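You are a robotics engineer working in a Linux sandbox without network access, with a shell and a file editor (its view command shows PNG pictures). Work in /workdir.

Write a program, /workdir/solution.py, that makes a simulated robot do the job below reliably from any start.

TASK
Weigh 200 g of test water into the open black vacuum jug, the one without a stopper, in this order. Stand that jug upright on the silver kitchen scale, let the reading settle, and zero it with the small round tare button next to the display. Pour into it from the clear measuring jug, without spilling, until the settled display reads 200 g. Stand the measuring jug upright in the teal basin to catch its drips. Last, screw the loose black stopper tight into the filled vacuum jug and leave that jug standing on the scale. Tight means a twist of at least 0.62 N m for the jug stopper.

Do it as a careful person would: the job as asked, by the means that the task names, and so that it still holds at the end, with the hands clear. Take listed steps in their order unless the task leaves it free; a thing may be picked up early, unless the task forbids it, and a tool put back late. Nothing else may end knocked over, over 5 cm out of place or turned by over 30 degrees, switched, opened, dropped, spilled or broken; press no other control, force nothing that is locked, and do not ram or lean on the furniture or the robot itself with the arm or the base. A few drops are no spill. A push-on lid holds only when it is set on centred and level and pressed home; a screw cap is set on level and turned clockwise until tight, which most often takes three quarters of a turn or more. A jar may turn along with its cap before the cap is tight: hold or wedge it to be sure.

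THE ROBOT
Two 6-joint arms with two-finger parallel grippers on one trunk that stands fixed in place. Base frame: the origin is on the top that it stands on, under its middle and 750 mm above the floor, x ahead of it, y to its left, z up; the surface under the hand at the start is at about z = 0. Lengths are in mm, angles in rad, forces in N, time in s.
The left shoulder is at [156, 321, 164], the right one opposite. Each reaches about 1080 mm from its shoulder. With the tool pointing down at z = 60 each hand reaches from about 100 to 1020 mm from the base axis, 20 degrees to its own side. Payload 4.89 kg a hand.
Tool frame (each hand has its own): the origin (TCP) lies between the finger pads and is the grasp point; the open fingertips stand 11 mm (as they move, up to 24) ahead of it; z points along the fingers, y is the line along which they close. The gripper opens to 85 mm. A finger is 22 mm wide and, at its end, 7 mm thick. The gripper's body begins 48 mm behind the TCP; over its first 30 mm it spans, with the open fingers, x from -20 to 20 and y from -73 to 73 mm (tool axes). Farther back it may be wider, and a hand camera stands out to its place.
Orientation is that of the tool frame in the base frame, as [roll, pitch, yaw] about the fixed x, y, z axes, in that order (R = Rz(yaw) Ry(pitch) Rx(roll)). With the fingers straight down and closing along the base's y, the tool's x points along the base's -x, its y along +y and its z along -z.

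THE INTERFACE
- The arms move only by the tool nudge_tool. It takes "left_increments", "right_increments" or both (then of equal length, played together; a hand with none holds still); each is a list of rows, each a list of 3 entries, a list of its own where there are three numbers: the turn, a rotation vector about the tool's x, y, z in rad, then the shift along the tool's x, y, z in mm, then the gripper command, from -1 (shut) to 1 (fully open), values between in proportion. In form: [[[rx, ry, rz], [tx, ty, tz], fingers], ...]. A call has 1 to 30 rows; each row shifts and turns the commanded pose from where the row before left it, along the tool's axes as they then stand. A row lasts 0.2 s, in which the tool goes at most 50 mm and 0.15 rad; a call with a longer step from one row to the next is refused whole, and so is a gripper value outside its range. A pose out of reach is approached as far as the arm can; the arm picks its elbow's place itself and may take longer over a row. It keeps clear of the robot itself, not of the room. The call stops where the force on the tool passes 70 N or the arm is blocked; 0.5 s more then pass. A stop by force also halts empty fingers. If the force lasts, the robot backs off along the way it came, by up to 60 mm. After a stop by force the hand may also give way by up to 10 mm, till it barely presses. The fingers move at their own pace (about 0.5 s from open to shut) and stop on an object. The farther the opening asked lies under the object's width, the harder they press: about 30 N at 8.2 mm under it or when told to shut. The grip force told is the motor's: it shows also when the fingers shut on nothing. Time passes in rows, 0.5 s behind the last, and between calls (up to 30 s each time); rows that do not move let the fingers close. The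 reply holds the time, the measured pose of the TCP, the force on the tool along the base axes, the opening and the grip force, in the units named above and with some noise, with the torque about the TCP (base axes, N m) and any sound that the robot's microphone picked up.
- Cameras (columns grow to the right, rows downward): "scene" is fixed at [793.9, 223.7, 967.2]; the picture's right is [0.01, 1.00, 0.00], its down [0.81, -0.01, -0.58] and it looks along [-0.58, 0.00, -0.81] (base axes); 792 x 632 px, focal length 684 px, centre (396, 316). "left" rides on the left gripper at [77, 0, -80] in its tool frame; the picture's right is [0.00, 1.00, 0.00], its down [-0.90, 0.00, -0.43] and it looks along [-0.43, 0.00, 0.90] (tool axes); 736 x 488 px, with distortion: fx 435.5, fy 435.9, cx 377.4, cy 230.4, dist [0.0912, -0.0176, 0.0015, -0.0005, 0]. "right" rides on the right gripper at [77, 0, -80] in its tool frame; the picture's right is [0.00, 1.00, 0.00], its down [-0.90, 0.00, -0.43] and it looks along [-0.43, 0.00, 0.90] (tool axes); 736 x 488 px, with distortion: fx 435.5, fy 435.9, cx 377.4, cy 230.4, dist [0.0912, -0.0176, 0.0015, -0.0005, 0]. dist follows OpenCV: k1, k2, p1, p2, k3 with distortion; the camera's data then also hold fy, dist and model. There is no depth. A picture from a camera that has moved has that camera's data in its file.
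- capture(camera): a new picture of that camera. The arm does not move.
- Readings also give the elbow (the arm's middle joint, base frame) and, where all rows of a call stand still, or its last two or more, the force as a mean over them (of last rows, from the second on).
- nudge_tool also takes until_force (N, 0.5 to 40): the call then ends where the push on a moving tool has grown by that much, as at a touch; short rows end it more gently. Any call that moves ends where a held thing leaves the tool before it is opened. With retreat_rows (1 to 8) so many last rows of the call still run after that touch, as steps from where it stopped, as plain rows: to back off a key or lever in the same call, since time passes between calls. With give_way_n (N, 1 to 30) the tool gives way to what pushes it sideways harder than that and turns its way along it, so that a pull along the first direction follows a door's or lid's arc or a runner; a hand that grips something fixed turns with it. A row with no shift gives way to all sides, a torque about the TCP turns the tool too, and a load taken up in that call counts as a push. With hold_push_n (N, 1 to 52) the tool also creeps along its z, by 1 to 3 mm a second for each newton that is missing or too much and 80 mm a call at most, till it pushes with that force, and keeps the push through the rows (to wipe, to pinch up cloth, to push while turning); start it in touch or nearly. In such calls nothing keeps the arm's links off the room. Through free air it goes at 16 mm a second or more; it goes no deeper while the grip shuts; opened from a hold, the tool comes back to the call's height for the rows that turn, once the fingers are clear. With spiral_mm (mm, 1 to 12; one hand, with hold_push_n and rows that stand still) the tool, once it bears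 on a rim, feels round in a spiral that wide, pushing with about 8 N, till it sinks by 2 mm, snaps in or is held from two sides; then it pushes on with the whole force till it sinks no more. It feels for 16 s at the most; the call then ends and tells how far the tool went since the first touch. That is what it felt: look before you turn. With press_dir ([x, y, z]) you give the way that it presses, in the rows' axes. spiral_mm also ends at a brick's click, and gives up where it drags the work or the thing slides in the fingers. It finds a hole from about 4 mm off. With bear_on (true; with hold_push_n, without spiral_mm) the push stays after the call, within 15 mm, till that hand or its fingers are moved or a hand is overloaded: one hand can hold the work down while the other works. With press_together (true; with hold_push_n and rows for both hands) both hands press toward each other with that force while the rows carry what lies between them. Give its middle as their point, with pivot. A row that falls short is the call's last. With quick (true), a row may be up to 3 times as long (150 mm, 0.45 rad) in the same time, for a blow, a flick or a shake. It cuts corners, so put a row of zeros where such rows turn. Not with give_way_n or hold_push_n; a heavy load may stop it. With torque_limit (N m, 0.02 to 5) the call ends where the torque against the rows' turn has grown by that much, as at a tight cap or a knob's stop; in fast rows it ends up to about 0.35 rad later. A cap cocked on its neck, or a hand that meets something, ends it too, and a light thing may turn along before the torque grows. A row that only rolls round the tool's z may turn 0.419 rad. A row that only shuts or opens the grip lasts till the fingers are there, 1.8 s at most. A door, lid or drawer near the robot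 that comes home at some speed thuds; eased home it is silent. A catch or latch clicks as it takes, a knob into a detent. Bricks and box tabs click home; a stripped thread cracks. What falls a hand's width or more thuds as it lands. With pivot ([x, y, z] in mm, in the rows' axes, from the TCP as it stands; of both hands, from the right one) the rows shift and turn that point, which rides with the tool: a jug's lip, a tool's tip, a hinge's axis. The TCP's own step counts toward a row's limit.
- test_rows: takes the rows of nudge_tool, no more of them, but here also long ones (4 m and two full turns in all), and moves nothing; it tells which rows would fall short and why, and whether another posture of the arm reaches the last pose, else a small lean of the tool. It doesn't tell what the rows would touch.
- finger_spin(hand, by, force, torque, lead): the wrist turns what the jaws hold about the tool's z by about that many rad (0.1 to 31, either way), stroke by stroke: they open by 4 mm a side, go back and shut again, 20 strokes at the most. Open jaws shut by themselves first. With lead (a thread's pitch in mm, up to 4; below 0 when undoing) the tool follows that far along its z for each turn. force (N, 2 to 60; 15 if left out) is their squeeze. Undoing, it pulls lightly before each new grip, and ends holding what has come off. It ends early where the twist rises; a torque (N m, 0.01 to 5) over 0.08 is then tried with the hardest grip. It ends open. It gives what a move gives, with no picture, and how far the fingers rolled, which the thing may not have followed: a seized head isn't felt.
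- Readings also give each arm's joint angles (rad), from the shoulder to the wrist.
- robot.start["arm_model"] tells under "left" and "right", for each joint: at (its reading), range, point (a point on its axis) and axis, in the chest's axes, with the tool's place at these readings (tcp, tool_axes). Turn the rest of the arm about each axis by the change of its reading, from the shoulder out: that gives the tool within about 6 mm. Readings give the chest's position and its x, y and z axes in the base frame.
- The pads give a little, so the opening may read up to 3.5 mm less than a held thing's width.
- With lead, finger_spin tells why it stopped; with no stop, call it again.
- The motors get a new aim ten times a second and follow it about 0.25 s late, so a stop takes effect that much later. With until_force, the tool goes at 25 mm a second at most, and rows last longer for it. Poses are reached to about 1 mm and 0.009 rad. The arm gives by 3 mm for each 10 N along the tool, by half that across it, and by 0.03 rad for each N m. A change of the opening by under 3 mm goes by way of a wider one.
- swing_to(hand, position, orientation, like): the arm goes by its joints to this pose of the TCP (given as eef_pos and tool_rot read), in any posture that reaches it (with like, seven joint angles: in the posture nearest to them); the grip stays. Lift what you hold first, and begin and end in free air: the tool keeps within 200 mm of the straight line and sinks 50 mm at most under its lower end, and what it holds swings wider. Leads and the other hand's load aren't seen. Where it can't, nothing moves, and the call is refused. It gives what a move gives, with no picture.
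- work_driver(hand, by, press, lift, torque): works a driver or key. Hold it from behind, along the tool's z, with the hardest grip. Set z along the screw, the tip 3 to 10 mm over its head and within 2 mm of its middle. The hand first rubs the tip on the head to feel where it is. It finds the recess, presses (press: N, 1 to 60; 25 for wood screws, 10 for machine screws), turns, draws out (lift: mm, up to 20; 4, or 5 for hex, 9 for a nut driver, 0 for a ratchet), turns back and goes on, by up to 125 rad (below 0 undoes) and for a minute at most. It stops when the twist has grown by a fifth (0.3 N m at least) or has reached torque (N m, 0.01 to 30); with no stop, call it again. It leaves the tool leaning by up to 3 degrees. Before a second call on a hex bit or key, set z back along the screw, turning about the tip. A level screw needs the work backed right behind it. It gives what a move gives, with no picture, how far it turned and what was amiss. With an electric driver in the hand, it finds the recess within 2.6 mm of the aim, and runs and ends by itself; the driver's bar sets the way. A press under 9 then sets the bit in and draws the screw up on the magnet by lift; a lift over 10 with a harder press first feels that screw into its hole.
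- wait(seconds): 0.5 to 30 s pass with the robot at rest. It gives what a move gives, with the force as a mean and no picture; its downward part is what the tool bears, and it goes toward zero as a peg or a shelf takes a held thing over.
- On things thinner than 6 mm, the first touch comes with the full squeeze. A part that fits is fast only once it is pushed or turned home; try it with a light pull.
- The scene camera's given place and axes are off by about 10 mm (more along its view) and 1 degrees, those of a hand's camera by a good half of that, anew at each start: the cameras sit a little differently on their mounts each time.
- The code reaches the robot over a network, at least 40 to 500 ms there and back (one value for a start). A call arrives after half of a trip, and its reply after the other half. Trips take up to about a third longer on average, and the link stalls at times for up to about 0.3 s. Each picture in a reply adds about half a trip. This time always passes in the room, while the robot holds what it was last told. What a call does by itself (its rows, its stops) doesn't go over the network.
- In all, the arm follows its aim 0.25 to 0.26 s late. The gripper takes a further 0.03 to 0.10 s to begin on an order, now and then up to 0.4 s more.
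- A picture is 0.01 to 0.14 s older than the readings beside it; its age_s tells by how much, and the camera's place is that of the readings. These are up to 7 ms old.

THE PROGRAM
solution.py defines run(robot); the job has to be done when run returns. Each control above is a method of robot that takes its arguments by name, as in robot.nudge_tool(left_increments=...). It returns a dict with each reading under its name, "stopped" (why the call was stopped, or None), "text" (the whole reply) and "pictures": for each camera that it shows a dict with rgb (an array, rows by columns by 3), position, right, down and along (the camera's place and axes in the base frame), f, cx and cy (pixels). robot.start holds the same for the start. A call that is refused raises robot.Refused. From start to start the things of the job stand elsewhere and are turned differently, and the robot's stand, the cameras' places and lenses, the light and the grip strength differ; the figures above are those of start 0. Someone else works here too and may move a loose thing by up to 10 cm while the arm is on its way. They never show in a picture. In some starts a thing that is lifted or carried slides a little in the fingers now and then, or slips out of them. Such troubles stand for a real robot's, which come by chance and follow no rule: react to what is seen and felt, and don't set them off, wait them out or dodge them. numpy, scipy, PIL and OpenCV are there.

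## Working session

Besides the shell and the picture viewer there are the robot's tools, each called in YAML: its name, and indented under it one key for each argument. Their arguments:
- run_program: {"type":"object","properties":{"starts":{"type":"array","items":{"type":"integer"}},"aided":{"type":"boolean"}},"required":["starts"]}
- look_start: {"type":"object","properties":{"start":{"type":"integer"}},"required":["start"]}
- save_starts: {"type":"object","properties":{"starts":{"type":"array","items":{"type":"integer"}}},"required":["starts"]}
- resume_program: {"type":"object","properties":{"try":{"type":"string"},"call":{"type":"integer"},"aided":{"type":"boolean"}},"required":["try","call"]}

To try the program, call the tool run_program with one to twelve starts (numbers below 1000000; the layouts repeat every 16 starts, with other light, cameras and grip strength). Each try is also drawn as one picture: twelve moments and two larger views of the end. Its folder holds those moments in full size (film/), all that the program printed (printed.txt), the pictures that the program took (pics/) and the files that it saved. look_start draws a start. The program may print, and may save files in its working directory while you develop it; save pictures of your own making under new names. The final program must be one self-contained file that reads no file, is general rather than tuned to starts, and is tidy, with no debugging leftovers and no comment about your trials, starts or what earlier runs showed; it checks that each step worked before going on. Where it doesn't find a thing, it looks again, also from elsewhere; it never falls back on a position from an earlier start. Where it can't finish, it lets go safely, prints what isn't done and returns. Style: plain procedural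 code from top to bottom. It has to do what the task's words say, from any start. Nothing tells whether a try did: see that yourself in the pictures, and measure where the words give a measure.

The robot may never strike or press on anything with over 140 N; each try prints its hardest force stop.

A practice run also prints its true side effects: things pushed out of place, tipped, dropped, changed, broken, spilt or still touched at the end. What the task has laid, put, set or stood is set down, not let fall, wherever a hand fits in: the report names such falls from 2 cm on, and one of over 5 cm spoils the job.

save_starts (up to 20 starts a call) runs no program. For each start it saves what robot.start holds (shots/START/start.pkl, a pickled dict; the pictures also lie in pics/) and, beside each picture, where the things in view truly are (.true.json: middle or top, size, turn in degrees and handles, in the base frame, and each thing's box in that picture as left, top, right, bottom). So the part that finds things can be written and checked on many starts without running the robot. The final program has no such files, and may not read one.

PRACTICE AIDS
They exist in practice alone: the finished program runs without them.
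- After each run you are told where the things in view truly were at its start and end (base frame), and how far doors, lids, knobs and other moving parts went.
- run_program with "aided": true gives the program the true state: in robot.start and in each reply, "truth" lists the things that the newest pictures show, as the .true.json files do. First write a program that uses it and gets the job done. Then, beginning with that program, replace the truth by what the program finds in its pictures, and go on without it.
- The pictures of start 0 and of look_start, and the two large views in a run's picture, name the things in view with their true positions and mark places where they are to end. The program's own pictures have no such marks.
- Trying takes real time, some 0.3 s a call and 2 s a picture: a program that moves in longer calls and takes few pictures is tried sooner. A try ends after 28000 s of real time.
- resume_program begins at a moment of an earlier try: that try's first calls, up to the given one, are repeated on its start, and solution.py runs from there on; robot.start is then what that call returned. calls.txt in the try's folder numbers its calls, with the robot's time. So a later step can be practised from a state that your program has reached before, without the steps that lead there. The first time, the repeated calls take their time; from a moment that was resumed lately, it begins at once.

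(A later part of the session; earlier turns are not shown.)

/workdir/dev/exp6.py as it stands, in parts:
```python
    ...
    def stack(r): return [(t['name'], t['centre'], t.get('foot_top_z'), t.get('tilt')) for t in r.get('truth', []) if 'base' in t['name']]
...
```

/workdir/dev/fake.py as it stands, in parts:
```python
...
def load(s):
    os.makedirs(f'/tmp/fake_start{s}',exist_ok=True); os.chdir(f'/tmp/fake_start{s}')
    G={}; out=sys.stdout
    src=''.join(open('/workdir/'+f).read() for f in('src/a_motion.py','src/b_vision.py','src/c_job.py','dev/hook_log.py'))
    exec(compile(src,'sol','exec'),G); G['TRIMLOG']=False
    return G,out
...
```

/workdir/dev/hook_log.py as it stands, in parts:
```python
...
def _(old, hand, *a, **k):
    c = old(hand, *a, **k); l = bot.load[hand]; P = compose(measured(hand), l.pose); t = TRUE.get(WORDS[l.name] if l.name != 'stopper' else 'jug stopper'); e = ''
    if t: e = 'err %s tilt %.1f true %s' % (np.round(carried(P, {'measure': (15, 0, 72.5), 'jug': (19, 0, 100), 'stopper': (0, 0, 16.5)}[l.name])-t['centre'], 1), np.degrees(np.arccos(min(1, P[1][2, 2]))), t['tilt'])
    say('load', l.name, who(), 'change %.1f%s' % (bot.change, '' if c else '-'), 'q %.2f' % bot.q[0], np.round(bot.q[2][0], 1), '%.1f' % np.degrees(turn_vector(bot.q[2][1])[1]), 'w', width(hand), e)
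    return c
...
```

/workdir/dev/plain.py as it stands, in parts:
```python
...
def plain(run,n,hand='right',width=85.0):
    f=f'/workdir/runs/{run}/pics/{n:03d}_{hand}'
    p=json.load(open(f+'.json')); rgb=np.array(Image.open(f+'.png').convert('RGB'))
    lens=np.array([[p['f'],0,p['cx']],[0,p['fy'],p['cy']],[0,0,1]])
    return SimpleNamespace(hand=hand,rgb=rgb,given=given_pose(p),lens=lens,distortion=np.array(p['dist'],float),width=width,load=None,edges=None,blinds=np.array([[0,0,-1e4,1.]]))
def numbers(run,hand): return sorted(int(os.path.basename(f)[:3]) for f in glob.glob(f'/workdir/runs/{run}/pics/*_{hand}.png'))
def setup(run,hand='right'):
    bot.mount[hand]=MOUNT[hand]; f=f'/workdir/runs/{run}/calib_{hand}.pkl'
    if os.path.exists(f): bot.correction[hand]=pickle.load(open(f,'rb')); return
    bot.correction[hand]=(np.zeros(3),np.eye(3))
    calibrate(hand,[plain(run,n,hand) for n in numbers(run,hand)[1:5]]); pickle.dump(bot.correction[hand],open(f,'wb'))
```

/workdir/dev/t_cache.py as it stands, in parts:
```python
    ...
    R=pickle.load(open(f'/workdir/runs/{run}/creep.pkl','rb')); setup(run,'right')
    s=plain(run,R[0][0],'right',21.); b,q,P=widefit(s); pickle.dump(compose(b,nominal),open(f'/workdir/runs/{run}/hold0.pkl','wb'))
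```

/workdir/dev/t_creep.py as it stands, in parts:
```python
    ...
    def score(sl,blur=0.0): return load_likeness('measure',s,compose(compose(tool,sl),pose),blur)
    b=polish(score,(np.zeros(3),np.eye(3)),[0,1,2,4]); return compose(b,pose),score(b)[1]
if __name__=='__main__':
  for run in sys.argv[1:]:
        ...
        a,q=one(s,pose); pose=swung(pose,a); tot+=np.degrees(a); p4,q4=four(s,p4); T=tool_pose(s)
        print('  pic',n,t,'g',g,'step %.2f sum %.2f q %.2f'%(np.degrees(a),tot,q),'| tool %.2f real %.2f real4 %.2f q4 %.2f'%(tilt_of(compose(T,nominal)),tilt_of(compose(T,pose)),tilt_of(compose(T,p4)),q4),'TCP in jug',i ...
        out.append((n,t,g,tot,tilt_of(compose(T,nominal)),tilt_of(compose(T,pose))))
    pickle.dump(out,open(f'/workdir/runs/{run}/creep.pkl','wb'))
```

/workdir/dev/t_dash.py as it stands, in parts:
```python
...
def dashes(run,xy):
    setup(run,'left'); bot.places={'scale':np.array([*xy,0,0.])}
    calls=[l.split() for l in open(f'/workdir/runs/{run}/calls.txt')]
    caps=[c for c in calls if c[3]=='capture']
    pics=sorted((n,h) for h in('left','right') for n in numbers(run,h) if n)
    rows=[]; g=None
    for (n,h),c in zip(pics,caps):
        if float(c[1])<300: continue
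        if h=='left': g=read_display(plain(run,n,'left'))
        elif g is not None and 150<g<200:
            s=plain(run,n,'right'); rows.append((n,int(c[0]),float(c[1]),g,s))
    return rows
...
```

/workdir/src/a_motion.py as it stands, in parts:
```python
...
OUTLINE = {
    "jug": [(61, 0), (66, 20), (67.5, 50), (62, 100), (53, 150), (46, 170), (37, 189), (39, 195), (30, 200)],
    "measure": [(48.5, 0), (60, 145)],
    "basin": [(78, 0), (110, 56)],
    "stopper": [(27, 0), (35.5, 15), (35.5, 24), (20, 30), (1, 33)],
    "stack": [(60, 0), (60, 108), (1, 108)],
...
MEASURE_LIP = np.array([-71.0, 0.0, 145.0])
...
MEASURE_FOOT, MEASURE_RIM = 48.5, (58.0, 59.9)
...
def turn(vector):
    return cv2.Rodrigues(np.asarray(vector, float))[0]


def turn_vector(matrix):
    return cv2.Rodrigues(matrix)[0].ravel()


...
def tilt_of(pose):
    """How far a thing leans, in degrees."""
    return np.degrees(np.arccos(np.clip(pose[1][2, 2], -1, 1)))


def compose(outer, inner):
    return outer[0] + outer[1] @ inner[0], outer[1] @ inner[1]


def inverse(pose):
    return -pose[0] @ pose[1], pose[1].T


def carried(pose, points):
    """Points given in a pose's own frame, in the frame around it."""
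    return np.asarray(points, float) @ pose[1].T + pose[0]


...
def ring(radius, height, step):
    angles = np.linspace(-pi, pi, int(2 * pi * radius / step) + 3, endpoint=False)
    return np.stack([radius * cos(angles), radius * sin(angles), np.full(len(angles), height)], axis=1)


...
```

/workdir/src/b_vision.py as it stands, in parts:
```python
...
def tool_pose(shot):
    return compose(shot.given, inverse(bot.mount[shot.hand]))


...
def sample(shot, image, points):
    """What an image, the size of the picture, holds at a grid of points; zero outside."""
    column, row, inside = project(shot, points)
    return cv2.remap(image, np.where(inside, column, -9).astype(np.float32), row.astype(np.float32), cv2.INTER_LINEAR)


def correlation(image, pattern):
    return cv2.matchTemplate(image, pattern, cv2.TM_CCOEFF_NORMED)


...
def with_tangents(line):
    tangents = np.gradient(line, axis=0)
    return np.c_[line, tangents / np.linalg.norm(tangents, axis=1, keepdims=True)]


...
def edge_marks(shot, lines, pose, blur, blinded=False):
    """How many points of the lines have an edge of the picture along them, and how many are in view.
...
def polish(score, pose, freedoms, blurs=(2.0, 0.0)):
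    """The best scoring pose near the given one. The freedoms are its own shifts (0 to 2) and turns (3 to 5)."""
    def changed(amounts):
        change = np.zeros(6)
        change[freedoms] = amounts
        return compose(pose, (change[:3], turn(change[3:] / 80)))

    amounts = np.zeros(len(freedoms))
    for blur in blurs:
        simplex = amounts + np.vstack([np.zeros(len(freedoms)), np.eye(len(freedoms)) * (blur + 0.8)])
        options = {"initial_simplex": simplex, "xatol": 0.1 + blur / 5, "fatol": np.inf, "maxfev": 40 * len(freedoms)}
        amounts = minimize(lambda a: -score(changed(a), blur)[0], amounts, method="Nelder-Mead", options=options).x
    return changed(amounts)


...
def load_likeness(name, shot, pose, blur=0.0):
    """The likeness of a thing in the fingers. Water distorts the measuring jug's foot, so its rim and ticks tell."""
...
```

```bash
cd /workdir/dev; cat > t_track.py <<'E'
from t_creep import *
height, angle = np.mgrid[50:130:0.5, -116:-70:0.5]
radius = np.interp(height, *np.transpose(OUTLINE["measure"])[::-1])
WALL = np.stack([radius * cos(radians(angle)), radius * sin(radians(angle)), height], axis=-1)
RIM = np.vstack([with_tangents(ring(r, MEASURE_LIP[2], 2)) for r in MEASURE_RIM])
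def ink(s,pose):
    if not hasattr(s,'red'):
        red,green,_=cv2.split(np.log(s.rgb+np.float32(20))); r=cv2.GaussianBlur(red-green,(0,0),0.8)
        s.red=np.clip(cv2.morphologyEx(r,cv2.MORPH_TOPHAT,np.ones((9,9)))-0.03,0,0.2)
    return cv2.GaussianBlur(sample(s,s.red,carried(pose,WALL)),(0,0),1.0)
def tight(score,pose,free,step=0.5):
    def ch(a):
        c=np.zeros(6); c[free]=a; return compose(pose,(c[:3],turn(c[3:]/80)))
    a=np.zeros(len(free)); r=minimize(lambda a:-score(ch(a)),a,method='Nelder-Mead',options={'initial_simplex':np.vstack([a,np.eye(len(free))*step]),'xatol':0.01,'fatol':np.inf,'maxfev':300})
    return ch(r.x),-r.fun
def pitch(p): return tilt_of(compose((np.zeros(3),nominal[1].T),p)) if 0 else np.degrees(turn_vector(nominal[1].T@p[1])[1])
if __name__=='__main__':
  for key in sys.argv[1:]:
    run=[k for k in B if k.endswith(key)][0]; setup(run,'right')
    R=pickle.load(open(f'/workdir/runs/{run}/creep.pkl','rb')); p0=pickle.load(open(f'/workdir/runs/{run}/hold0.pkl','rb'))
    P=[p0]*4; O=[[] for _ in P]; ref=None
    for r in R[:14]:
        s=plain(run,r[0],'right',21.); T=tool_pose(s)
        if ref is None: ref=ink(s,compose(T,p0))
        tex=lambda p: correlation(ink(s,compose(T,p)),ref)[0,0]
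        rim=lambda p: edge_marks(s,RIM,compose(T,p),0.3)[0]/(0.5*len(RIM))
        P[0],q0=tight(lambda p: load_likeness('measure',s,compose(T,p),0.0)[0],P[0],[0,2,4])
        P[1],q1=tight(lambda p: load_likeness('measure',s,compose(T,p),1.0)[0],P[1],[0,2,4])
        P[2],q2=tight(tex,P[2],[0,2,4])
        P[3],q3=tight(lambda p: tex(p)+rim(p),P[3],[0,2,4])
        for o,p in zip(O,P): o.append(pitch(p))
    print(run,'tex q %.2f'%q2)
    for name,o in zip(('like0','like1','tex','tex+rim'),O): print('  %-8s'%name,' '.join('%5.2f'%(x-o[0]) for x in o),flush=True)
    Image.fromarray(np.uint8(np.clip(np.hstack([ref,ink(s,compose(T,P[2]))])*1500,0,255))).save(f'/tmp/ink{key}.png')
E
(timeout 500 python3 t_track.py 138 132 136 129 146 > /tmp/c1.txt 2>&1 &  timeout 500 python3 t_track.py 137 114 140 143 147 > /tmp/c2.txt 2>&1; wait); cat /tmp/c1.txt /tmp/c2.txt
```

```text
033_start138 tex q 0.95
  like0     0.00 -0.25 -0.21  0.08  0.05 -0.04  0.04 -0.01  0.07  0.05
  like1     0.00 -0.22  0.41  0.32  0.27  0.20  0.20  0.11  0.21  0.30
  tex       0.00  0.00  0.02  0.04  0.08  0.07  0.07  0.07  0.07  0.08
  tex+rim   0.00 -0.10 -0.04  0.14  0.16  0.10  0.16  0.11  0.19  0.22
032_start132 tex q 0.96
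  like0     0.00 -0.04  0.22  0.24  0.26  0.23 -0.30 -0.29 -0.09 -0.03
  like1     0.00  0.06  0.01  0.38  0.36  0.32  0.18  0.12  0.18  0.24
  tex       0.00 -0.14 -0.14 -0.15 -0.11 -0.09 -0.07 -0.05 -0.05 -0.08
  tex+rim   0.00 -0.08  0.12  0.14  0.06  0.15 -0.12 -0.06  0.01  0.15
032_start136 tex q 0.98
  like0     0.00 -0.03  0.20  0.19  0.02 -0.11 -0.07 -0.02  0.06
  like1     0.00 -0.04  0.11  0.04  0.04  0.06  0.02 -0.13  0.02
  tex       0.00  0.01  0.04  0.02 -0.07 -0.07 -0.08 -0.04 -0.08
  tex+rim   0.00 -0.08  0.15  0.17  0.09  0.05  0.15  0.08  0.15
032_start129 tex q 0.98
  like0     0.00  0.51  0.45  0.48  1.33  1.47  1.50  1.73  1.67  2.15  2.28  2.56  2.71  2.87
  like1     0.00  0.18  0.19  0.33  1.17  1.23  1.31  1.56  1.72  1.93  2.56  2.57  2.74  2.78
  tex       0.00  0.39  0.65  0.89  1.11  1.39  1.61  1.84  2.09  2.35  2.63  2.79  2.96  3.17
  tex+rim   0.00  0.46  0.53  0.65  1.20  1.38  1.62  1.85  2.00  2.31  2.51  2.61  2.86  3.09
033_start146 tex q 0.95
  like0     0.00  0.27  0.13  0.69  0.77  0.78  0.73  0.87  1.16  1.12  1.19  1.71  1.85  2.15
  like1     0.00  0.06  0.06  0.35  0.49  0.53  0.71  0.76  0.84  0.97  1.31  1.36  2.04  2.13
  tex       0.00  0.09  0.16  0.35  0.53  0.66  0.79  0.95  1.08  1.22  1.40  1.58  1.76  1.97
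  tex+rim   0.00  0.17  0.03  0.65  0.91  0.92  1.00  1.26  1.24  1.54  1.64  1.89  2.03  2.23
033_start137 tex q 0.96
  like0     0.00 -0.06  0.04  0.24  0.20  0.13  0.18  0.33  0.33  0.34  0.21
  like1     0.00  0.15  0.02  0.18  0.15  0.15  0.13  0.13  0.17  0.37  0.23
  tex       0.00  0.00 -0.05  0.02  0.00  0.05  0.04  0.10  0.10  0.13  0.12
  tex+rim   0.00 -0.00  0.10  0.18  0.21  0.19  0.21  0.32  0.32  0.36  0.25
026_start114 tex q 0.96
  like0     0.00 -0.02  0.04  0.40  0.43  0.48  0.49  0.54  0.68  0.72  0.96  1.32  1.35  1.31
  like1     0.00 -0.11 -0.15  0.21  0.19  0.34  0.35  0.43  0.42  0.49  0.53  0.54  0.65  0.67
  tex       0.00  0.19  0.36  0.23  0.32  0.40  0.57  0.75  0.76  0.82  0.89  1.01  1.08  1.17
  tex+rim   0.00  0.01  0.08  0.39  0.30  0.44  0.45  0.58  0.75  0.72  0.89  1.10  1.25  1.21
033_start140 tex q 0.92
  like0     0.00  0.06  0.18  0.30  0.27  0.61  0.62  0.79  0.86  0.82
  like1     0.00  0.10  0.08  0.15  0.09  0.12  0.19  0.53  0.60  0.46
  tex       0.00  0.05 -0.07  0.01  0.19  0.22  0.30  0.36  0.44  0.47
  tex+rim   0.00  0.13  0.08  0.33  0.21  0.46  0.45  0.58  0.61  0.71
033_start143 tex q 0.95
  like0     0.00 -0.25 -0.51 -0.31 -0.14 -0.10 -0.02 -0.12 -0.10 -0.01  0.07  0.08  0.12  1.06
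  like1     0.00 -0.10 -0.08 -0.08  0.12  0.10  0.42  0.31  0.36  0.44  0.50  0.54  1.20  1.15
  tex       0.00  0.23  0.33  0.46  0.58  0.71  0.82  0.95  1.05  1.14  1.28  1.38  1.50  1.58
  tex+rim   0.00 -0.13  0.14  0.08  0.25  0.63  0.34  0.60  0.61  0.67  1.00  1.08  1.10  1.25
033_start147 tex q 0.92
  like0     0.00  0.03  0.03  0.07  0.17  0.24  0.29  0.32  0.50  0.59  0.56  1.00  1.12  0.98
  like1     0.00  0.00 -0.01  0.09  0.17  0.24  0.26  0.24  0.31  0.35  0.35  0.89  0.97  4.62
  tex       0.00  0.03  0.09  0.16  0.16  0.23  0.29  0.32  0.56  0.63  0.86  0.99  1.22  4.68
  tex+rim   0.00  0.02  0.06  0.16  0.19  0.33  0.38  0.41  0.72  0.79  0.98  1.10  1.51  4.04
```

```bash
cd /workdir/dev; cat > t_track2.py <<'E'
from t_track import *
FINAL={'138':201,'147':201,'112':201}
for run in list(B)[int(sys.argv[1])::2]:
    setup(run,'right')
    R=pickle.load(open(f'/workdir/runs/{run}/creep.pkl','rb')); p=pickle.load(open(f'/workdir/runs/{run}/hold0.pkl','rb')); ref=None; out=[]
    for r in R:
        s=plain(run,r[0],'right',21.); T=tool_pose(s)
        if ref is None: ref=ink(s,compose(T,p))
        tex=lambda p: correlation(ink(s,compose(T,p)),ref)[0,0]
        p1,q=tight(tex,p,[0,2,4]); note=''
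        if q<0.85:
            b,q4,_=widefit(s); p2,q2=tight(tex,compose(b,nominal),[0,1,2,3,4,5]); note='wide %.2f (%.2f) was %.2f'%(pitch(compose(b,nominal)),q4,q)
            if q2>q: p1,q=p2,q2
        p=p1; out.append((r[0],r[2],r[4],pitch(p),q,note))
    pickle.dump((out,FINAL.get(run[-3:],200)),open(f'/workdir/runs/{run}/track.pkl','wb'))
    print(run,' '.join('%.2f'%o[3]+(' [%.2f %s]'%(o[4],o[5]) if o[5] else '') for o in out),flush=True)
E
(timeout 550 python3 t_track2.py 0 > /tmp/c1.txt 2>&1 &  timeout 550 python3 t_track2.py 1 > /tmp/c2.txt 2>&1; wait); cat /tmp/c1.txt /tmp/c2.txt
```

```text
033_start138 0.14 0.14 0.15 0.17 0.21 0.21 0.21 0.21 0.21 0.22
032_start133 -4.50 -4.41 -4.38 -4.14 -4.03 -3.81 0.80 0.90 0.90 0.98 1.05 1.05 1.05 1.05
032_start129 1.47 1.86 2.12 2.36 2.58 2.86 3.08 3.31 3.56 3.81 4.10 4.26 4.43 4.64 4.91 5.29 5.46 5.67 5.61 6.00 6.21 6.38 6.71 6.79 6.93 7.21 7.36 7.57 7.68
032_start132 0.56 0.42 0.42 0.41 0.45 0.47 0.49 0.51 0.50 0.48
026_start112 -0.34 -0.29 -0.27 -0.24 -0.26 -0.24 -0.21 -0.15
026_start115 1.43 1.52 1.60 1.66 1.85 2.04 2.23 2.30 2.49 2.58 2.75 2.87 3.02 3.23 3.35 3.58
026_start123 1.66 1.77 1.86 1.85 1.90 2.06 2.26 2.40 2.58 2.80 7.54 7.54 7.52 7.62 7.60 7.60 7.60 7.59
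033_start137 -0.66 -0.66 -0.71 -0.64 -0.66 -0.61 -0.62 -0.56 -0.56 -0.53 -0.54
033_start143 2.09 2.33 2.43 2.56 2.67 2.80 2.91 3.04 3.14 3.23 3.38 3.47 3.59 3.68 3.81
033_start147 -4.39 -4.36 -4.29 -4.23 -4.22 -4.16 -4.10 -4.06 -3.83 -3.76 -3.52 -3.40 -3.16 0.30 2.78 2.90 2.87 2.93 2.90 2.95 3.01 3.11 3.16 3.17 3.32 3.32 3.34 3.48 3.48
032_start128 0.70 0.69 0.74 0.73 0.85 0.97 1.05 1.20 4.31 4.35 4.36 4.40 4.40 4.43 8.19 8.21 8.18 11.97 11.98 11.98 12.03 12.03 12.03 12.03 12.07 12.08 12.08 12.11 12.15
032_start126 1.02 1.12 1.19 1.07 1.35 1.21 1.35 1.41 1.49 1.58 1.67 1.76
032_start136 0.31 0.32 0.35 0.33 0.24 0.24 0.24 0.27 0.23
026_start114 -1.77 -1.58 -1.40 -1.54 -1.45 -1.37 -1.20 -1.02 -1.01 -0.95 -0.88 -0.76 -0.69 -0.60
026_start119 0.60 0.70 0.81 0.98 1.04 1.19 1.24 1.41 1.47 1.59 1.71 1.82 1.94 2.08
026_start125 1.45 1.58 1.63 1.67 1.77 1.99 2.18 2.27 2.38 2.53 2.60 2.83 2.93 3.13 3.21 6.53 6.83 7.03 7.15 7.19 7.37
033_start140 -3.84 -3.79 -3.92 -3.83 -3.65 -3.62 -3.55 -3.48 -3.40 -3.37
033_start146 0.94 1.03 1.10 1.29 1.47 1.60 1.73 1.89 2.02 2.16 2.35 2.52 2.71 2.91 3.19 3.33 3.50 3.66 3.84 4.02
```

```bash
cd /workdir/dev; cat > fit2.py <<'E'
import numpy as np, pickle, glob, itertools, sys
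rng=np.random.default_rng(0)
def build(f):
    out,final=pickle.load(open(f,'rb')); old='026' in f
    k=next(i for i,o in enumerate(out) if o[1]>=193); out=out[k:]
    g=[o[1] for o in out]+[final]; tool=np.array([o[2] for o in out]); sag=np.array([o[3] for o in out])
    seg=np.r_[0,np.cumsum(np.abs(np.diff(tool))>1.2)]; mean=np.array([tool[seg==s].mean() for s in seg])
    n=len(out); nx=lambda a,i:a[min(i+1,n-1)]; amp=5.0; dry=0; rows=[]
    # the increment after the last stream
    for i in range(n):
        m=200-g[i]; gain=g[i+1]-g[i]
        if nx(seg,i)!=seg[i]:
            amp-=np.clip(nx(mean,i)-mean[i],1,3); 
        jump=nx(sag,i)-sag[i]>1.5
        s=sag[i] if jump else (sag[i]+nx(sag,i))/2
        rows.append(dict(m=m,gain=gain,dwell=m+1 if old else min(2*m-2,8),amp=amp,peak=nx(mean,i)+amp-s-(g[i]-200)/21,off=tool[i+1]-mean[i+1] if i+1<n else np.nan,jump=jump))
        dry=0 if gain>0 else dry+1
        if gain<m/3: amp+=min(.2+.05*dry,.7) if old else min((.1+.02*dry)*min(m-gain,2.5),.7)
    return rows
D={f.split('/')[-2][-3:]:build(f) for f in sorted(glob.glob('/workdir/runs/*/track.pkl'))}
if __name__=='__main__':
    for k,rows in D.items():
        print(k,' '.join('%.2f%s/d%d:%s'%(r['peak'],'' if np.isnan(r['off']) else '(%+.1f)'%r['off'],r['dwell'],('**%d**'%r['gain'] if r['gain'] else '0')+('J' if r['jump'] else '')) for r in rows),'\n')
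E
python3 fit2.py
```

```text
112 62.93(+0.1)/d2:0 63.15(-0.1)/d2:0 63.40(+0.1)/d2:0 63.73/d2:**2** 

114 62.50(+0.1)/d8:0 62.67(-0.1)/d8:0 62.84(+0.2)/d8:0 63.01(+0.1)/d8:**2** 63.02(+0.0)/d6:**2** 62.89(-0.1)/d4:**1** 62.78(+0.1)/d3:0 62.94(+0.2)/d3:0 63.14(-0.1)/d3:**1** 63.02(-0.1)/d2:0 63.22/d2:**1** 

115 63.26(+0.1)/d7:0 63.32(-0.1)/d7:0 63.44(+0.0)/d7:**1** 63.46(+0.1)/d6:0 63.58(-0.0)/d6:0 63.74(+0.2)/d6:**1** 63.76(-0.0)/d5:**1** 63.77(-0.3)/d4:0 63.88(-0.0)/d4:**1** 63.66(+0.0)/d3:0 63.74(+0.1)/d3:**1** 63.52(-0.1)/d2:0 63.65/d2:**1** 

119 63.94(+0.1)/d4:0 64.07(-0.1)/d4:0 64.26(+0.1)/d4:0 64.52(-0.2)/d4:**1** 64.35(+0.0)/d3:0 64.48(+0.1)/d3:**1** 64.32(-0.2)/d2:0 64.44(-0.0)/d2:0 64.67/d2:**1** 

123 62.96(+0.0)/d8:0 63.03(-0.2)/d8:**2** 62.97(+0.0)/d6:**1** 62.93(+0.1)/d5:0 63.07(+0.1)/d5:**1**J 61.59(-0.1)/d4:0 61.85(-0.1)/d4:0 62.12(-0.1)/d4:0 62.42(+0.0)/d4:0 62.83(-0.0)/d4:0 63.28(+0.2)/d4:**1** 63.23(+0.1)/d3:0 63.49/d3:**2** 

125 62.95(-0.0)/d8:0 63.03(-0.2)/d8:0 63.13(-0.1)/d8:0 63.34(+0.1)/d8:**1** 63.39(+0.1)/d7:0 63.51(+0.2)/d7:**1** 63.56(-0.0)/d6:**1** 63.56(+0.1)/d5:**1** 63.55(-0.1)/d4:**1** 63.35(+0.0)/d3:0 63.46(-0.0)/d3:**1** 63.37(-0.1)/d2:0J 61.74(-0.1)/d2:0 61.79(+0.1)/d2:0 61.98(+0.0)/d2:0 62.30(-0.0)/d2:0 62.64(+0.1)/d2:0 63.05/d2:**1** 

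126 63.48(-0.0)/d2:0 63.62(-0.1)/d2:0 63.83(+0.1)/d2:0 64.06(-0.0)/d2:**1** 63.92(+0.1)/d0:0 63.95(+0.0)/d0:0 64.05/d0:**1** 

128 63.83(-0.1)/d8:**1** 63.91(+0.0)/d8:**1** 64.01(-0.2)/d6:**1** 64.10(+0.2)/d4:0 64.33(+0.0)/d4:0J 62.26(-0.2)/d4:0 62.64(+0.2)/d4:0 63.07(-0.0)/d4:0 63.55(+0.0)/d4:0 64.08(+0.1)/d4:**1** 64.02(-0.1)/d2:0J 61.24(-0.1)/d2:0 61.52(-0.1)/d2:0 61.86(+0.2)/d2:0J 58.42(+0.2)/d2:0 58.82(-0.1)/d2:0 59.23(-0.1)/d2:0 59.69(+0.0)/d2:0 60.21(+0.1)/d2:0 60.77(-0.1)/d2:0 61.35(-0.0)/d2:0 61.96(+0.2)/d2:0 62.64(-0.2)/d2:0 63.33(+0.2)/d2:0 63.99(-0.1)/d2:0 64.67/d2:**2** 

129 62.37(-0.0)/d6:0 62.42(+0.2)/d6:0 62.54(-0.2)/d6:0 62.71(+0.1)/d6:0 62.90(-0.0)/d6:0 63.13(+0.2)/d6:**1** 63.11(+0.1)/d4:**1** 62.90(-0.0)/d2:0 62.95(+0.1)/d2:0 62.99(-0.0)/d2:0 62.98(-0.1)/d2:0 63.07(+0.0)/d2:0 63.28(+0.0)/d2:**1** 63.16(-0.1)/d0:0 63.11(-0.0)/d0:0 62.95(-0.0)/d0:0 62.92(-0.0)/d0:0 62.85(+0.1)/d0:0 62.84(+0.1)/d0:0 62.96(-0.1)/d0:0 62.99(-0.1)/d0:0 63.03(+0.1)/d0:0 63.13(-0.1)/d0:0 63.27(+0.1)/d0:0 63.53/d0:**1** 

132 63.51(+0.1)/d8:0 63.79(-0.0)/d8:**2** 63.66(+0.1)/d6:0 63.94(-0.1)/d6:**2** 63.83(-0.1)/d2:**1** 63.77(-0.0)/d0:0 63.91(+0.1)/d0:0 64.06/d0:**1** 

133 63.32(+0.0)/d6:0 63.51(-0.1)/d6:0J 60.68(+0.1)/d6:0 61.03(+0.0)/d6:0 61.44(+0.0)/d6:0 61.87(+0.0)/d6:0 62.39(-0.2)/d6:0 62.98(+0.0)/d6:0 63.64(+0.1)/d6:0 64.34/d6:**4** 

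136 64.32(+0.1)/d0:0 64.45(-0.0)/d0:0 64.57(+0.1)/d0:0 64.73(-0.2)/d0:0 64.93/d0:**1** 

137 64.01(+0.1)/d8:0 64.29(-0.0)/d8:**1** 64.47(-0.1)/d6:**2** 64.35(+0.0)/d2:0 64.57(-0.0)/d2:**1** 64.50(+0.0)/d0:0 64.61(+0.0)/d0:0 64.76/d0:**1** 

138 64.06(+0.1)/d6:0 64.33(+0.2)/d6:**1** 64.51(+0.2)/d4:**1** 64.47(+0.0)/d2:**1** 64.42(-0.3)/d0:0 64.54(+0.1)/d0:0 64.68(-0.2)/d0:0 64.83/d0:**2** 

140 62.85(+0.2)/d8:**1** 62.92(-0.2)/d8:0 63.12(-0.1)/d8:**1** 63.27(+0.1)/d8:**1** 63.40(-0.1)/d6:**2** 63.24(+0.1)/d2:0 63.42(-0.1)/d2:**1** 63.36/d0:**1** 

143 61.83(+0.1)/d8:0 62.01(-0.0)/d8:0 62.24(-0.1)/d8:0 62.52(-0.1)/d8:**2** 62.55(-0.0)/d8:**2** 62.34(-0.0)/d4:0 62.52(+0.0)/d4:**1** 62.38(+0.0)/d2:0 62.50(-0.1)/d2:0 62.66(-0.0)/d2:**1** 62.51(-0.1)/d0:0 62.53(+0.2)/d0:0 62.55(+0.0)/d0:0 62.65/d0:**1** 

146 62.81(-0.0)/d8:0 62.95(+0.1)/d8:0 63.18(+0.0)/d8:0 63.43(-0.1)/d8:**1** 63.49(+0.0)/d6:0 63.66(+0.0)/d6:**2** 63.40(-0.1)/d2:0 63.46(-0.2)/d2:0 63.55(-0.0)/d2:0 63.68(+0.1)/d2:**1** 63.39(+0.1)/d0:0 63.30(+0.0)/d0:0 63.29(+0.1)/d0:0 63.28(-0.1)/d0:0 63.29(+0.0)/d0:0 63.31(-0.0)/d0:0 63.44/d0:**1** 

147 62.96(-0.1)/d6:**1** 63.12(+0.2)/d4:0 63.36(-0.0)/d4:**1** 63.27(-0.0)/d2:0 63.37(+0.1)/d2:0 63.50(-0.0)/d2:**1** 63.30(+0.1)/d0:0 63.24(+0.1)/d0:0 63.20(-0.1)/d0:0 63.24(+0.0)/d0:0J 61.69(+0.0)/d0:0J 59.35(-0.1)/d0:0 59.53(+0.0)/d0:0 59.75(-0.2)/d0:0 60.00(-0.0)/d0:0 60.27(-0.1)/d0:0 60.51(-0.1)/d0:0 60.75(+0.1)/d0:0 61.01(+0.1)/d0:0 61.34(+0.0)/d0:0 61.64(+0.0)/d0:0 61.97(+0.1)/d0:0 62.38(-0.0)/d0:0 62.74(+0.1)/d0:0 63.13(+0.1)/d0:0 63.61/d0:**2** 
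```

```bash
cd /workdir/dev; cat > fit3.py <<'E'
from fit2 import *
from functools import cache
E=np.linspace(-2,3,101)
@cache
def table(dwell,p,lag,amp=5.5,h0=0.):
    t=np.arange(0,6,.02); n=int(1.6*amp/1.2)+2; up=(1-np.cos(np.linspace(0,np.pi,n)))/2*amp-amp
    rows=np.r_[up,[0]*dwell,up[-2::-1]]; x=np.interp(t,np.arange(len(rows))*.2,rows); y=x.copy()
    for i in range(1,len(t)): y[i]=y[i-1]+(x[i]-y[i-1])*.02/lag
    e=E[:,None]+y; on=np.maximum.accumulate(e>h0,axis=1)
    return (on*np.maximum(0,e)**p).sum(1)*.02
def loglik(k,s,p,u,useoff,h0=0.,lag=.15,N=8000,per=False):
    L=[]
    for rows in D.values():
        top=max(r['peak'] for r in rows); b=top-rng.uniform(-.3,2.5,N); w=rng.uniform(0,1,N); acc=rng.uniform(0,u,N) if u else np.zeros(N); l=0
        for r in rows:
            off=r['off'] if useoff and not np.isnan(r['off']) else 0; sd=s if off or not useoff else np.hypot(s,.11)
            e=r['peak']+off-b+rng.normal(0,sd,N)-(rng.uniform(0,1,N)<.5)*4*r['jump']
            y=k*np.interp(e,E,table(r['dwell'],p,lag,round(min(max(r['amp'],2),9)),h0))
            if u: acc=acc+y; y=np.floor(acc/u)*u; acc=acc-y
            w=w+y; n=np.floor(w); w=w-n; ok=np.flatnonzero(n==r['gain'])
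            if not len(ok): l-=12; continue
            l+=np.log(len(ok)/N); i=rng.choice(ok,N); b,w,acc=b[i]+rng.normal(0,.02,N),w[i],acc[i]
        L.append(l)
    return L if per else sum(L)
if __name__=='__main__':
    G=list(itertools.product((1,2,4,8,16),(.05,.12,.22),(1.,1.5,2.5),(0,.5,.8,1.05,1.12),(0,1)))[int(sys.argv[1])::2]
    for a in G: print('%.1f'%loglik(*a,N=4000),a,flush=True)
E
(timeout 550 python3 fit3.py 0 > /tmp/c1.txt 2>&1 &  timeout 550 python3 fit3.py 1 > /tmp/c2.txt 2>&1; wait); cat /tmp/c1.txt /tmp/c2.txt | sort -g -r | head -30; echo; cat /tmp/c1.txt /tmp/c2.txt | sort -g -r | grep ", 0, [01])" | head -8
```

```text
-137.4 (1, 0.12, 2.5, 1.05, 0)
-139.1 (2, 0.12, 1.5, 0.5, 0)
-139.8 (2, 0.12, 1.5, 1.05, 0)
-139.9 (2, 0.12, 2.5, 0, 0)
-140.0 (1, 0.12, 2.5, 0.5, 0)
-140.3 (2, 0.12, 2.5, 1.05, 0)
-140.3 (1, 0.12, 2.5, 0, 0)
-140.8 (2, 0.12, 1.5, 0, 0)
-141.4 (2, 0.12, 2.5, 0.5, 0)
-141.4 (1, 0.22, 1.5, 0.5, 0)
-141.5 (2, 0.12, 1.0, 0.5, 0)
-141.9 (2, 0.12, 1.0, 1.05, 0)
-142.0 (1, 0.22, 1.0, 1.05, 0)
-142.1 (2, 0.12, 1.0, 0, 0)
-142.4 (1, 0.22, 1.5, 1.05, 0)
-142.6 (1, 0.22, 2.5, 0.5, 0)
-142.9 (2, 0.12, 1.5, 0.8, 0)
-142.9 (2, 0.05, 1.0, 1.05, 0)
-143.2 (1, 0.22, 2.5, 0, 0)
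-143.3 (2, 0.22, 1.0, 0.5, 0)
-143.3 (1, 0.22, 2.5, 1.05, 0)
-143.4 (2, 0.12, 1.5, 1.12, 0)
-143.5 (2, 0.22, 1.0, 0, 0)
-143.5 (1, 0.12, 2.5, 1.12, 0)
-143.7 (2, 0.22, 1.5, 0.5, 0)
-143.7 (2, 0.05, 2.5, 1.12, 0)
-143.8 (2, 0.22, 1.5, 0, 0)
-143.9 (1, 0.22, 1.5, 0, 0)
-144.1 (1, 0.05, 2.5, 1.12, 0)
-144.3 (1, 0.22, 1.5, 1.12, 0)

-139.9 (2, 0.12, 2.5, 0, 0)
-140.3 (1, 0.12, 2.5, 0, 0)
-140.8 (2, 0.12, 1.5, 0, 0)
-142.1 (2, 0.12, 1.0, 0, 0)
-143.2 (1, 0.22, 2.5, 0, 0)
-143.5 (2, 0.22, 1.0, 0, 0)
-143.8 (2, 0.22, 1.5, 0, 0)
-143.9 (1, 0.22, 1.5, 0, 0)
```

```bash
cd /workdir/dev; cat > play3.py <<'E'
from fit3 import *
def play(k,s,p,u,dwell,inc,N=12000,e0=(-.6,.7)):
    e=rng.uniform(*e0,N); m=rng.choice([1,2,3,4,4,5,5,6,6,7,7],N); w=rng.uniform(0,1,N); acc=rng.uniform(0,u or 1e-9,N); dry=np.zeros(N); cnt=np.zeros(N)
    for it in range(120):
        m0=m.copy()
        for mm in range(1,8):
            i=np.flatnonzero(m0==mm)
            if not len(i): continue
            y=k*np.interp(e[i]+rng.normal(0,s,len(i)),E,table(dwell(mm),p,.15,5))
            if u: acc[i]+=y; y=np.floor(acc[i]/u)*u; acc[i]-=y
            w[i]+=y; n=np.floor(w[i]).astype(int); w[i]-=n; dry[i]=np.where(n>0,0,dry[i]+1); m[i]-=n; cnt[i]+=1
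            e[i]+=-y/21+inc(mm,n,dry[i])
    return '%.1f%% n %.0f/%.0f'%(100*(m!=0).mean(),cnt.mean(),np.percentile(cnt,95))
old=lambda m,n,d:np.where(n<m/3,np.minimum((.1+.02*d)*np.minimum(m-n,2.5),.7),0)
S={'now (no creep)':(lambda m:min(2*m-2,8),old)}
for a,b,c in ((.05,.005,3),(.04,.004,3),(.03,.004,4),(.07,.005,2)):
  for dn,dw in (('2m-2',lambda m:min(2*m-2,8)),('3m-3',lambda m:min(3*m-3,12)),('m-1',lambda m:m-1)):
    S[f'dry only {a},{b},{c} {dn}']=(dw,lambda m,n,d,a=a,b=b,c=c:np.where(n==0,(a+b*d)*min(m,c),0))
  S[f'<m/3 {a},{b},{c} 2m-2']=(lambda m:min(2*m-2,8),lambda m,n,d,a=a,b=b,c=c:np.where(n<m/3,(a+b*d)*np.minimum(m-n,c),0))
  S[f'dry+back {a},{b},{c} 2m-2']=(lambda m:min(2*m-2,8),lambda m,n,d,a=a,b=b,c=c:np.where(n==0,(a+b*d)*min(m,c),-.1*(n>1)))
M=[(2,.12,1.5,0),(2,.12,2.5,0),(1,.22,2.5,0),(2,.12,1.5,.5),(2,.18,2.5,.5)]
if __name__=='__main__':
  for n,s in list(S.items())[int(sys.argv[1])::2]: print('%-32s'%n,' | '.join('%-14s'%play(*a,*s) for a in M),flush=True)
E
(timeout 550 python3 play3.py 0 > /tmp/c1.txt 2>&1 &  timeout 550 python3 play3.py 1 > /tmp/c2.txt 2>&1; wait); cat /tmp/c1.txt /tmp/c2.txt | sort
```

```text
<m/3 0.03,0.004,4 2m-2           0.0% n 12/17   | 0.1% n 13/18   | 1.3% n 14/19   | 0.0% n 12/17   | 2.2% n 12/18  
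<m/3 0.04,0.004,3 2m-2           0.0% n 11/16   | 0.1% n 12/17   | 1.5% n 13/18   | 0.0% n 11/16   | 2.6% n 11/17  
<m/3 0.05,0.005,3 2m-2           0.0% n 10/14   | 0.5% n 11/15   | 2.8% n 11/16   | 0.0% n 10/14   | 4.5% n 10/15  
<m/3 0.07,0.005,2 2m-2           0.0% n 10/14   | 0.6% n 10/15   | 3.2% n 11/16   | 0.1% n 9/14    | 5.4% n 10/15  
dry only 0.03,0.004,4 2m-2       0.0% n 13/19   | 0.1% n 14/20   | 0.9% n 15/21   | 0.0% n 13/19   | 1.8% n 14/20  
dry only 0.03,0.004,4 3m-3       0.0% n 14/20   | 0.1% n 15/20   | 1.2% n 15/21   | 0.0% n 14/20   | 2.9% n 13/20  
dry only 0.03,0.004,4 m-1        0.0% n 13/18   | 0.1% n 14/19   | 1.0% n 15/20   | 0.0% n 13/18   | 1.6% n 13/19  
dry only 0.04,0.004,3 2m-2       0.0% n 12/18   | 0.2% n 14/19   | 1.0% n 14/20   | 0.0% n 12/18   | 2.3% n 13/19  
dry only 0.04,0.004,3 3m-3       0.0% n 12/18   | 0.1% n 14/20   | 1.7% n 14/20   | 0.0% n 13/19   | 3.2% n 13/19  
dry only 0.04,0.004,3 m-1        0.0% n 12/18   | 0.2% n 13/19   | 1.6% n 14/20   | 0.0% n 12/18   | 2.1% n 13/18  
dry only 0.05,0.005,3 2m-2       0.0% n 11/16   | 0.2% n 12/17   | 1.9% n 12/17   | 0.0% n 11/16   | 3.6% n 11/16  
dry only 0.05,0.005,3 3m-3       0.0% n 11/16   | 0.4% n 12/17   | 2.4% n 12/18   | 0.0% n 11/16   | 5.5% n 11/17  
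dry only 0.05,0.005,3 m-1        0.0% n 11/16   | 0.4% n 12/17   | 2.6% n 13/17   | 0.0% n 11/16   | 3.7% n 11/16  
dry only 0.07,0.005,2 2m-2       0.0% n 11/16   | 0.6% n 12/17   | 2.7% n 12/18   | 0.0% n 11/16   | 4.7% n 11/16  
dry only 0.07,0.005,2 3m-3       0.1% n 11/16   | 0.9% n 12/17   | 2.9% n 12/18   | 0.1% n 11/16   | 5.7% n 11/16  
dry only 0.07,0.005,2 m-1        0.1% n 11/16   | 0.8% n 12/17   | 3.4% n 13/18   | 0.1% n 11/16   | 4.8% n 11/16  
dry+back 0.03,0.004,4 2m-2       0.0% n 14/19   | 0.0% n 15/20   | 0.8% n 15/21   | 0.0% n 14/19   | 1.5% n 14/20  
dry+back 0.04,0.004,3 2m-2       0.0% n 13/19   | 0.1% n 14/20   | 1.1% n 15/20   | 0.0% n 13/19   | 2.3% n 13/19  
dry+back 0.05,0.005,3 2m-2       0.0% n 12/16   | 0.2% n 12/17   | 1.8% n 13/18   | 0.0% n 12/16   | 3.4% n 12/17  
dry+back 0.07,0.005,2 2m-2       0.0% n 11/17   | 0.6% n 12/17   | 2.5% n 13/18   | 0.0% n 11/17   | 4.2% n 11/17  
now (no creep)                   0.8% n 7/9     | 6.1% n 7/10    | 11.1% n 7/10   | 0.8% n 7/9     | 17.2% n 6/10  
```

```bash
cd /workdir; cd dev; python3 - <<'E'
from t_track import *
run='033_start147'; calls=[l.split() for l in open(f'/workdir/runs/{run}/calls.txt')]
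caps=[c for c in calls if c[3]=='capture']; pics=sorted((n,h) for h in('left','right') for n in numbers(run,h) if n)
setup(run,'right'); ims=[]
for (n,h),c in zip(pics,caps):
    t=float(c[1])
    if 815<t<1130 and h=='right':
        s=plain(run,n,'right',21.); b,q,P=widefit(s); T=tool_pose(s)
        print(n,c[0],t,'TCP',T[0],'q %.2f'%q,'pitch %.1f'%pitch(compose(b,nominal)),'tilt %.1f'%tilt_of(P),'foot',P[0],'TCP in jug',inverse(compose(b,nominal))[0],flush=True)
        if t<960: ims.append(cv2.putText(s.rgb.copy(),f'{n} {t}',(5,25),0,.8,(255,255,0),2))
ims=ims[1:7]; ims+=[ims[0]*0]*(6-len(ims))
Image.fromarray(np.vstack([np.hstack(ims[i:i+2]) for i in (0,2,4)])).save('/tmp/b147.png')
print(' '.join(f'{c[0]}:{c[1]}:{c[3][:3]}' for c in calls if 830<float(c[1])<960))
print([(n,h,c[1]) for (n,h),c in zip(pics,caps) if 190<float(c[1])<370])
E
```

```text
585 539 815.9 TCP [195.9  -32.08 367.25] q 0.57 pitch 3.4 tilt 57.9 foot [ 195.6  -101.15  227.29] TCP in jug [ 81.97   0.33 132.82]
601 554 838.7 TCP [ 196.3  -155.09  319.61] q 0.59 pitch 3.4 tilt 19.3 foot [ 196.49 -121.73  167.77] TCP in jug [ 81.7    0.06 132.26]
607 560 849.6 TCP [401.08 -21.87 246.6 ] q 0.55 pitch 1.5 tilt 1.5 foot [399.66  57.04 110.27] TCP in jug [ 82.55   1.27 134.16]
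608 561 850.1 TCP [401.08 -21.87 246.6 ] q 0.56 pitch 1.6 tilt 1.5 foot [400.75  56.49 112.77] TCP in jug [ 81.77   0.19 131.78]
613 566 861.0 TCP [400.09 -20.37 157.96] q 0.62 pitch -18.8 tilt 19.6 foot [400.55  14.62 -10.6 ] TCP in jug [ 89.43  -0.87 147.09]
621 573 879.4 TCP [399.19  -3.74 153.07] q 0.59 pitch -11.0 tilt 1.0 foot [398.26  77.01  18.85] TCP in jug [ 83.11   0.98 132.78]
625 577 889.4 TCP [399.03 -24.77 129.32] q 0.57 pitch -4.8 tilt 6.0 foot [398.36  71.98   5.51] TCP in jug [ 83.18   1.14 133.3 ]
633 585 906.7 TCP [399.05 -24.74 148.49] q 0.56 pitch -12.5 tilt 2.1 foot [398.23  53.92  13.87] TCP in jug [ 83.51   1.37 131.66]
649 600 938.0 TCP [ 415.51 -201.61  148.87] q 0.65 pitch -12.6 tilt 2.7 foot [ 338.53 -200.01   13.74] TCP in jug [ 83.31   0.87 131.33]
653 604 948.5 TCP [ 441.13 -201.92  123.89] q 0.65 pitch -4.5 tilt 5.8 foot [ 345.58 -198.92    3.6 ] TCP in jug [ 82.87  -0.02 129.38]
662 613 968.1 TCP [ 362.46 -179.7   435.22] q 0.19 pitch 37.5 tilt 7.0 foot [ 286.66 -179.83  292.72] TCP in jug [ 57.89  -0.42 150.66]
667 617 972.2 TCP [ 216.57 -151.34  448.38] q 0.13 pitch 33.0 tilt 12.5 foot [ 124.62 -150.58  309.25] TCP in jug [ 59.56  -0.71 155.76]
671 621 979.0 TCP [ 325.44 -126.31  438.27] q 0.22 pitch 36.4 tilt 9.1 foot [ 323.94 -195.66  331.12] TCP in jug [ 51.6   -2.6  116.72]
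676 626 990.3 TCP [ 324.54 -156.53  434.73] q 0.16 pitch 22.4 tilt 7.3 foot [ 325.   -117.43  294.18] TCP in jug [ 56.61   0.86 134.45]
702 651 1051.2 TCP [301.76  47.82 326.6 ] q 0.22 pitch -27.4 tilt 61.8 foot [390.55  46.97 164.09] TCP in jug [101.35   0.4  154.99]
706 655 1056.2 TCP [336.55 -25.34 327.33] q 0.19 pitch -23.4 tilt 57.2 foot [388.85  34.   169.52] TCP in jug [ 89.79   0.32 151.98]
710 659 1061.6 TCP [ 278.74 -195.94  311.95] q 0.15 pitch 26.6 tilt 7.7 foot [ 229.51 -195.56  165.06] TCP in jug [ 68.53   0.9  138.94]
714 663 1067.6 TCP [ 321.38 -260.18  313.16] q 0.16 pitch -37.1 tilt 71.2 foot [ 358.58 -176.81  199.26] TCP in jug [ 78.44   1.49 123.09]
719 668 1075.6 TCP [ 466.41 -202.93  181.48] q 0.27 pitch 27.0 tilt 26.2 foot [ 335.42 -198.41   71.96] TCP in jug [ 69.37  -0.65 156.07]
732 680 1090.6 TCP [ 433.01 -201.53  131.97] q 0.65 pitch 1.4 tilt 1.3 foot [ 345.71 -199.04   -0.42] TCP in jug [ 84.35   0.4  134.32]
739 687 1101.9 TCP [ 421.03 -200.51  139.72] q 0.63 pitch 1.5 tilt 1.3 foot [ 338.68 -198.58   13.88] TCP in jug [ 79.64   1.05 127.58]
742 690 1107.9 TCP [ 420.68 -200.31  240.11] q 0.63 pitch 1.3 tilt 1.0 foot [ 339.42 -197.22  116.61] TCP in jug [ 79.12  -0.23 124.92]
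747 695 1119.0 TCP [399.2  -18.11 239.66] q 0.56 pitch -3.5 tilt 4.6 foot [398.18  52.28 106.03] TCP in jug [ 80.84   1.04 127.59]
748 696 1119.4 TCP [399.2  -18.11 239.66] q 0.56 pitch -3.5 tilt 4.6 foot [398.14  52.11 106.02] TCP in jug [ 80.68   1.11 127.6 ]
547:832.9:nud 548:833.1:cap 549:834.8:wai 550:835.0:cap 551:836.7:wai 552:836.9:cap 553:838.5:wai 554:838.7:cap 555:840.7:tes 556:841.0:tes 557:841.3:tes 558:848.0:nud 559:849.4:wai 560:849.6:cap 561:850.1:cap 562:853.5:nud 563:854.7:wai 564:859.4:nud 565:860.8:wai 566:861.0:cap 567:869.6:nud 568:871.9:nud 569:873.1:wai 570:874.1:nud 571:877.8:nud 572:879.2:wai 573:879.4:cap 574:886.8:nud 575:887.7:nud 576:889.1:wai 577:889.4:cap 578:896.3:nud 579:897.5:wai 580:898.7:nud 581:898.9:tes 582:903.9:nud 583:905.1:wai 584:906.5:wai 585:906.7:cap 586:912.7:tes 587:913.1:tes 588:913.4:tes 589:913.7:tes 590:914.1:tes 591:914.4:tes 592:914.8:tes 593:921.5:nud 594:927.7:nud 595:928.6:nud 596:929.8:wai 597:932.6:nud 598:936.3:nud 599:937.7:wai 600:938.0:cap 601:945.9:nud 602:946.9:nud 603:948.3:wai 604:948.5:cap 605:957.5:nud 606:959.2:nud
[(117, 'left', '190.7'), (118, 'left', '191.4'), (120, 'left', '193.3'), (123, 'left', '195.2'), (132, 'left', '209.4'), (151, 'left', '236.7'), (152, 'left', '237.6'), (154, 'left', '239.5'), (156, 'left', '241.4'), (169, 'right', '256.9'), (173, 'right', '261.0'), (178, 'right', '267.8'), (183, 'right', '279.1'), (190, 'left', '288.6'), (194, 'left', '292.5'), (198, 'left', '299.3'), (204, 'left', '310.6'), (216, 'left', '343.8'), (230, 'left', '368.1'), (231, 'left', '368.7')]
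```

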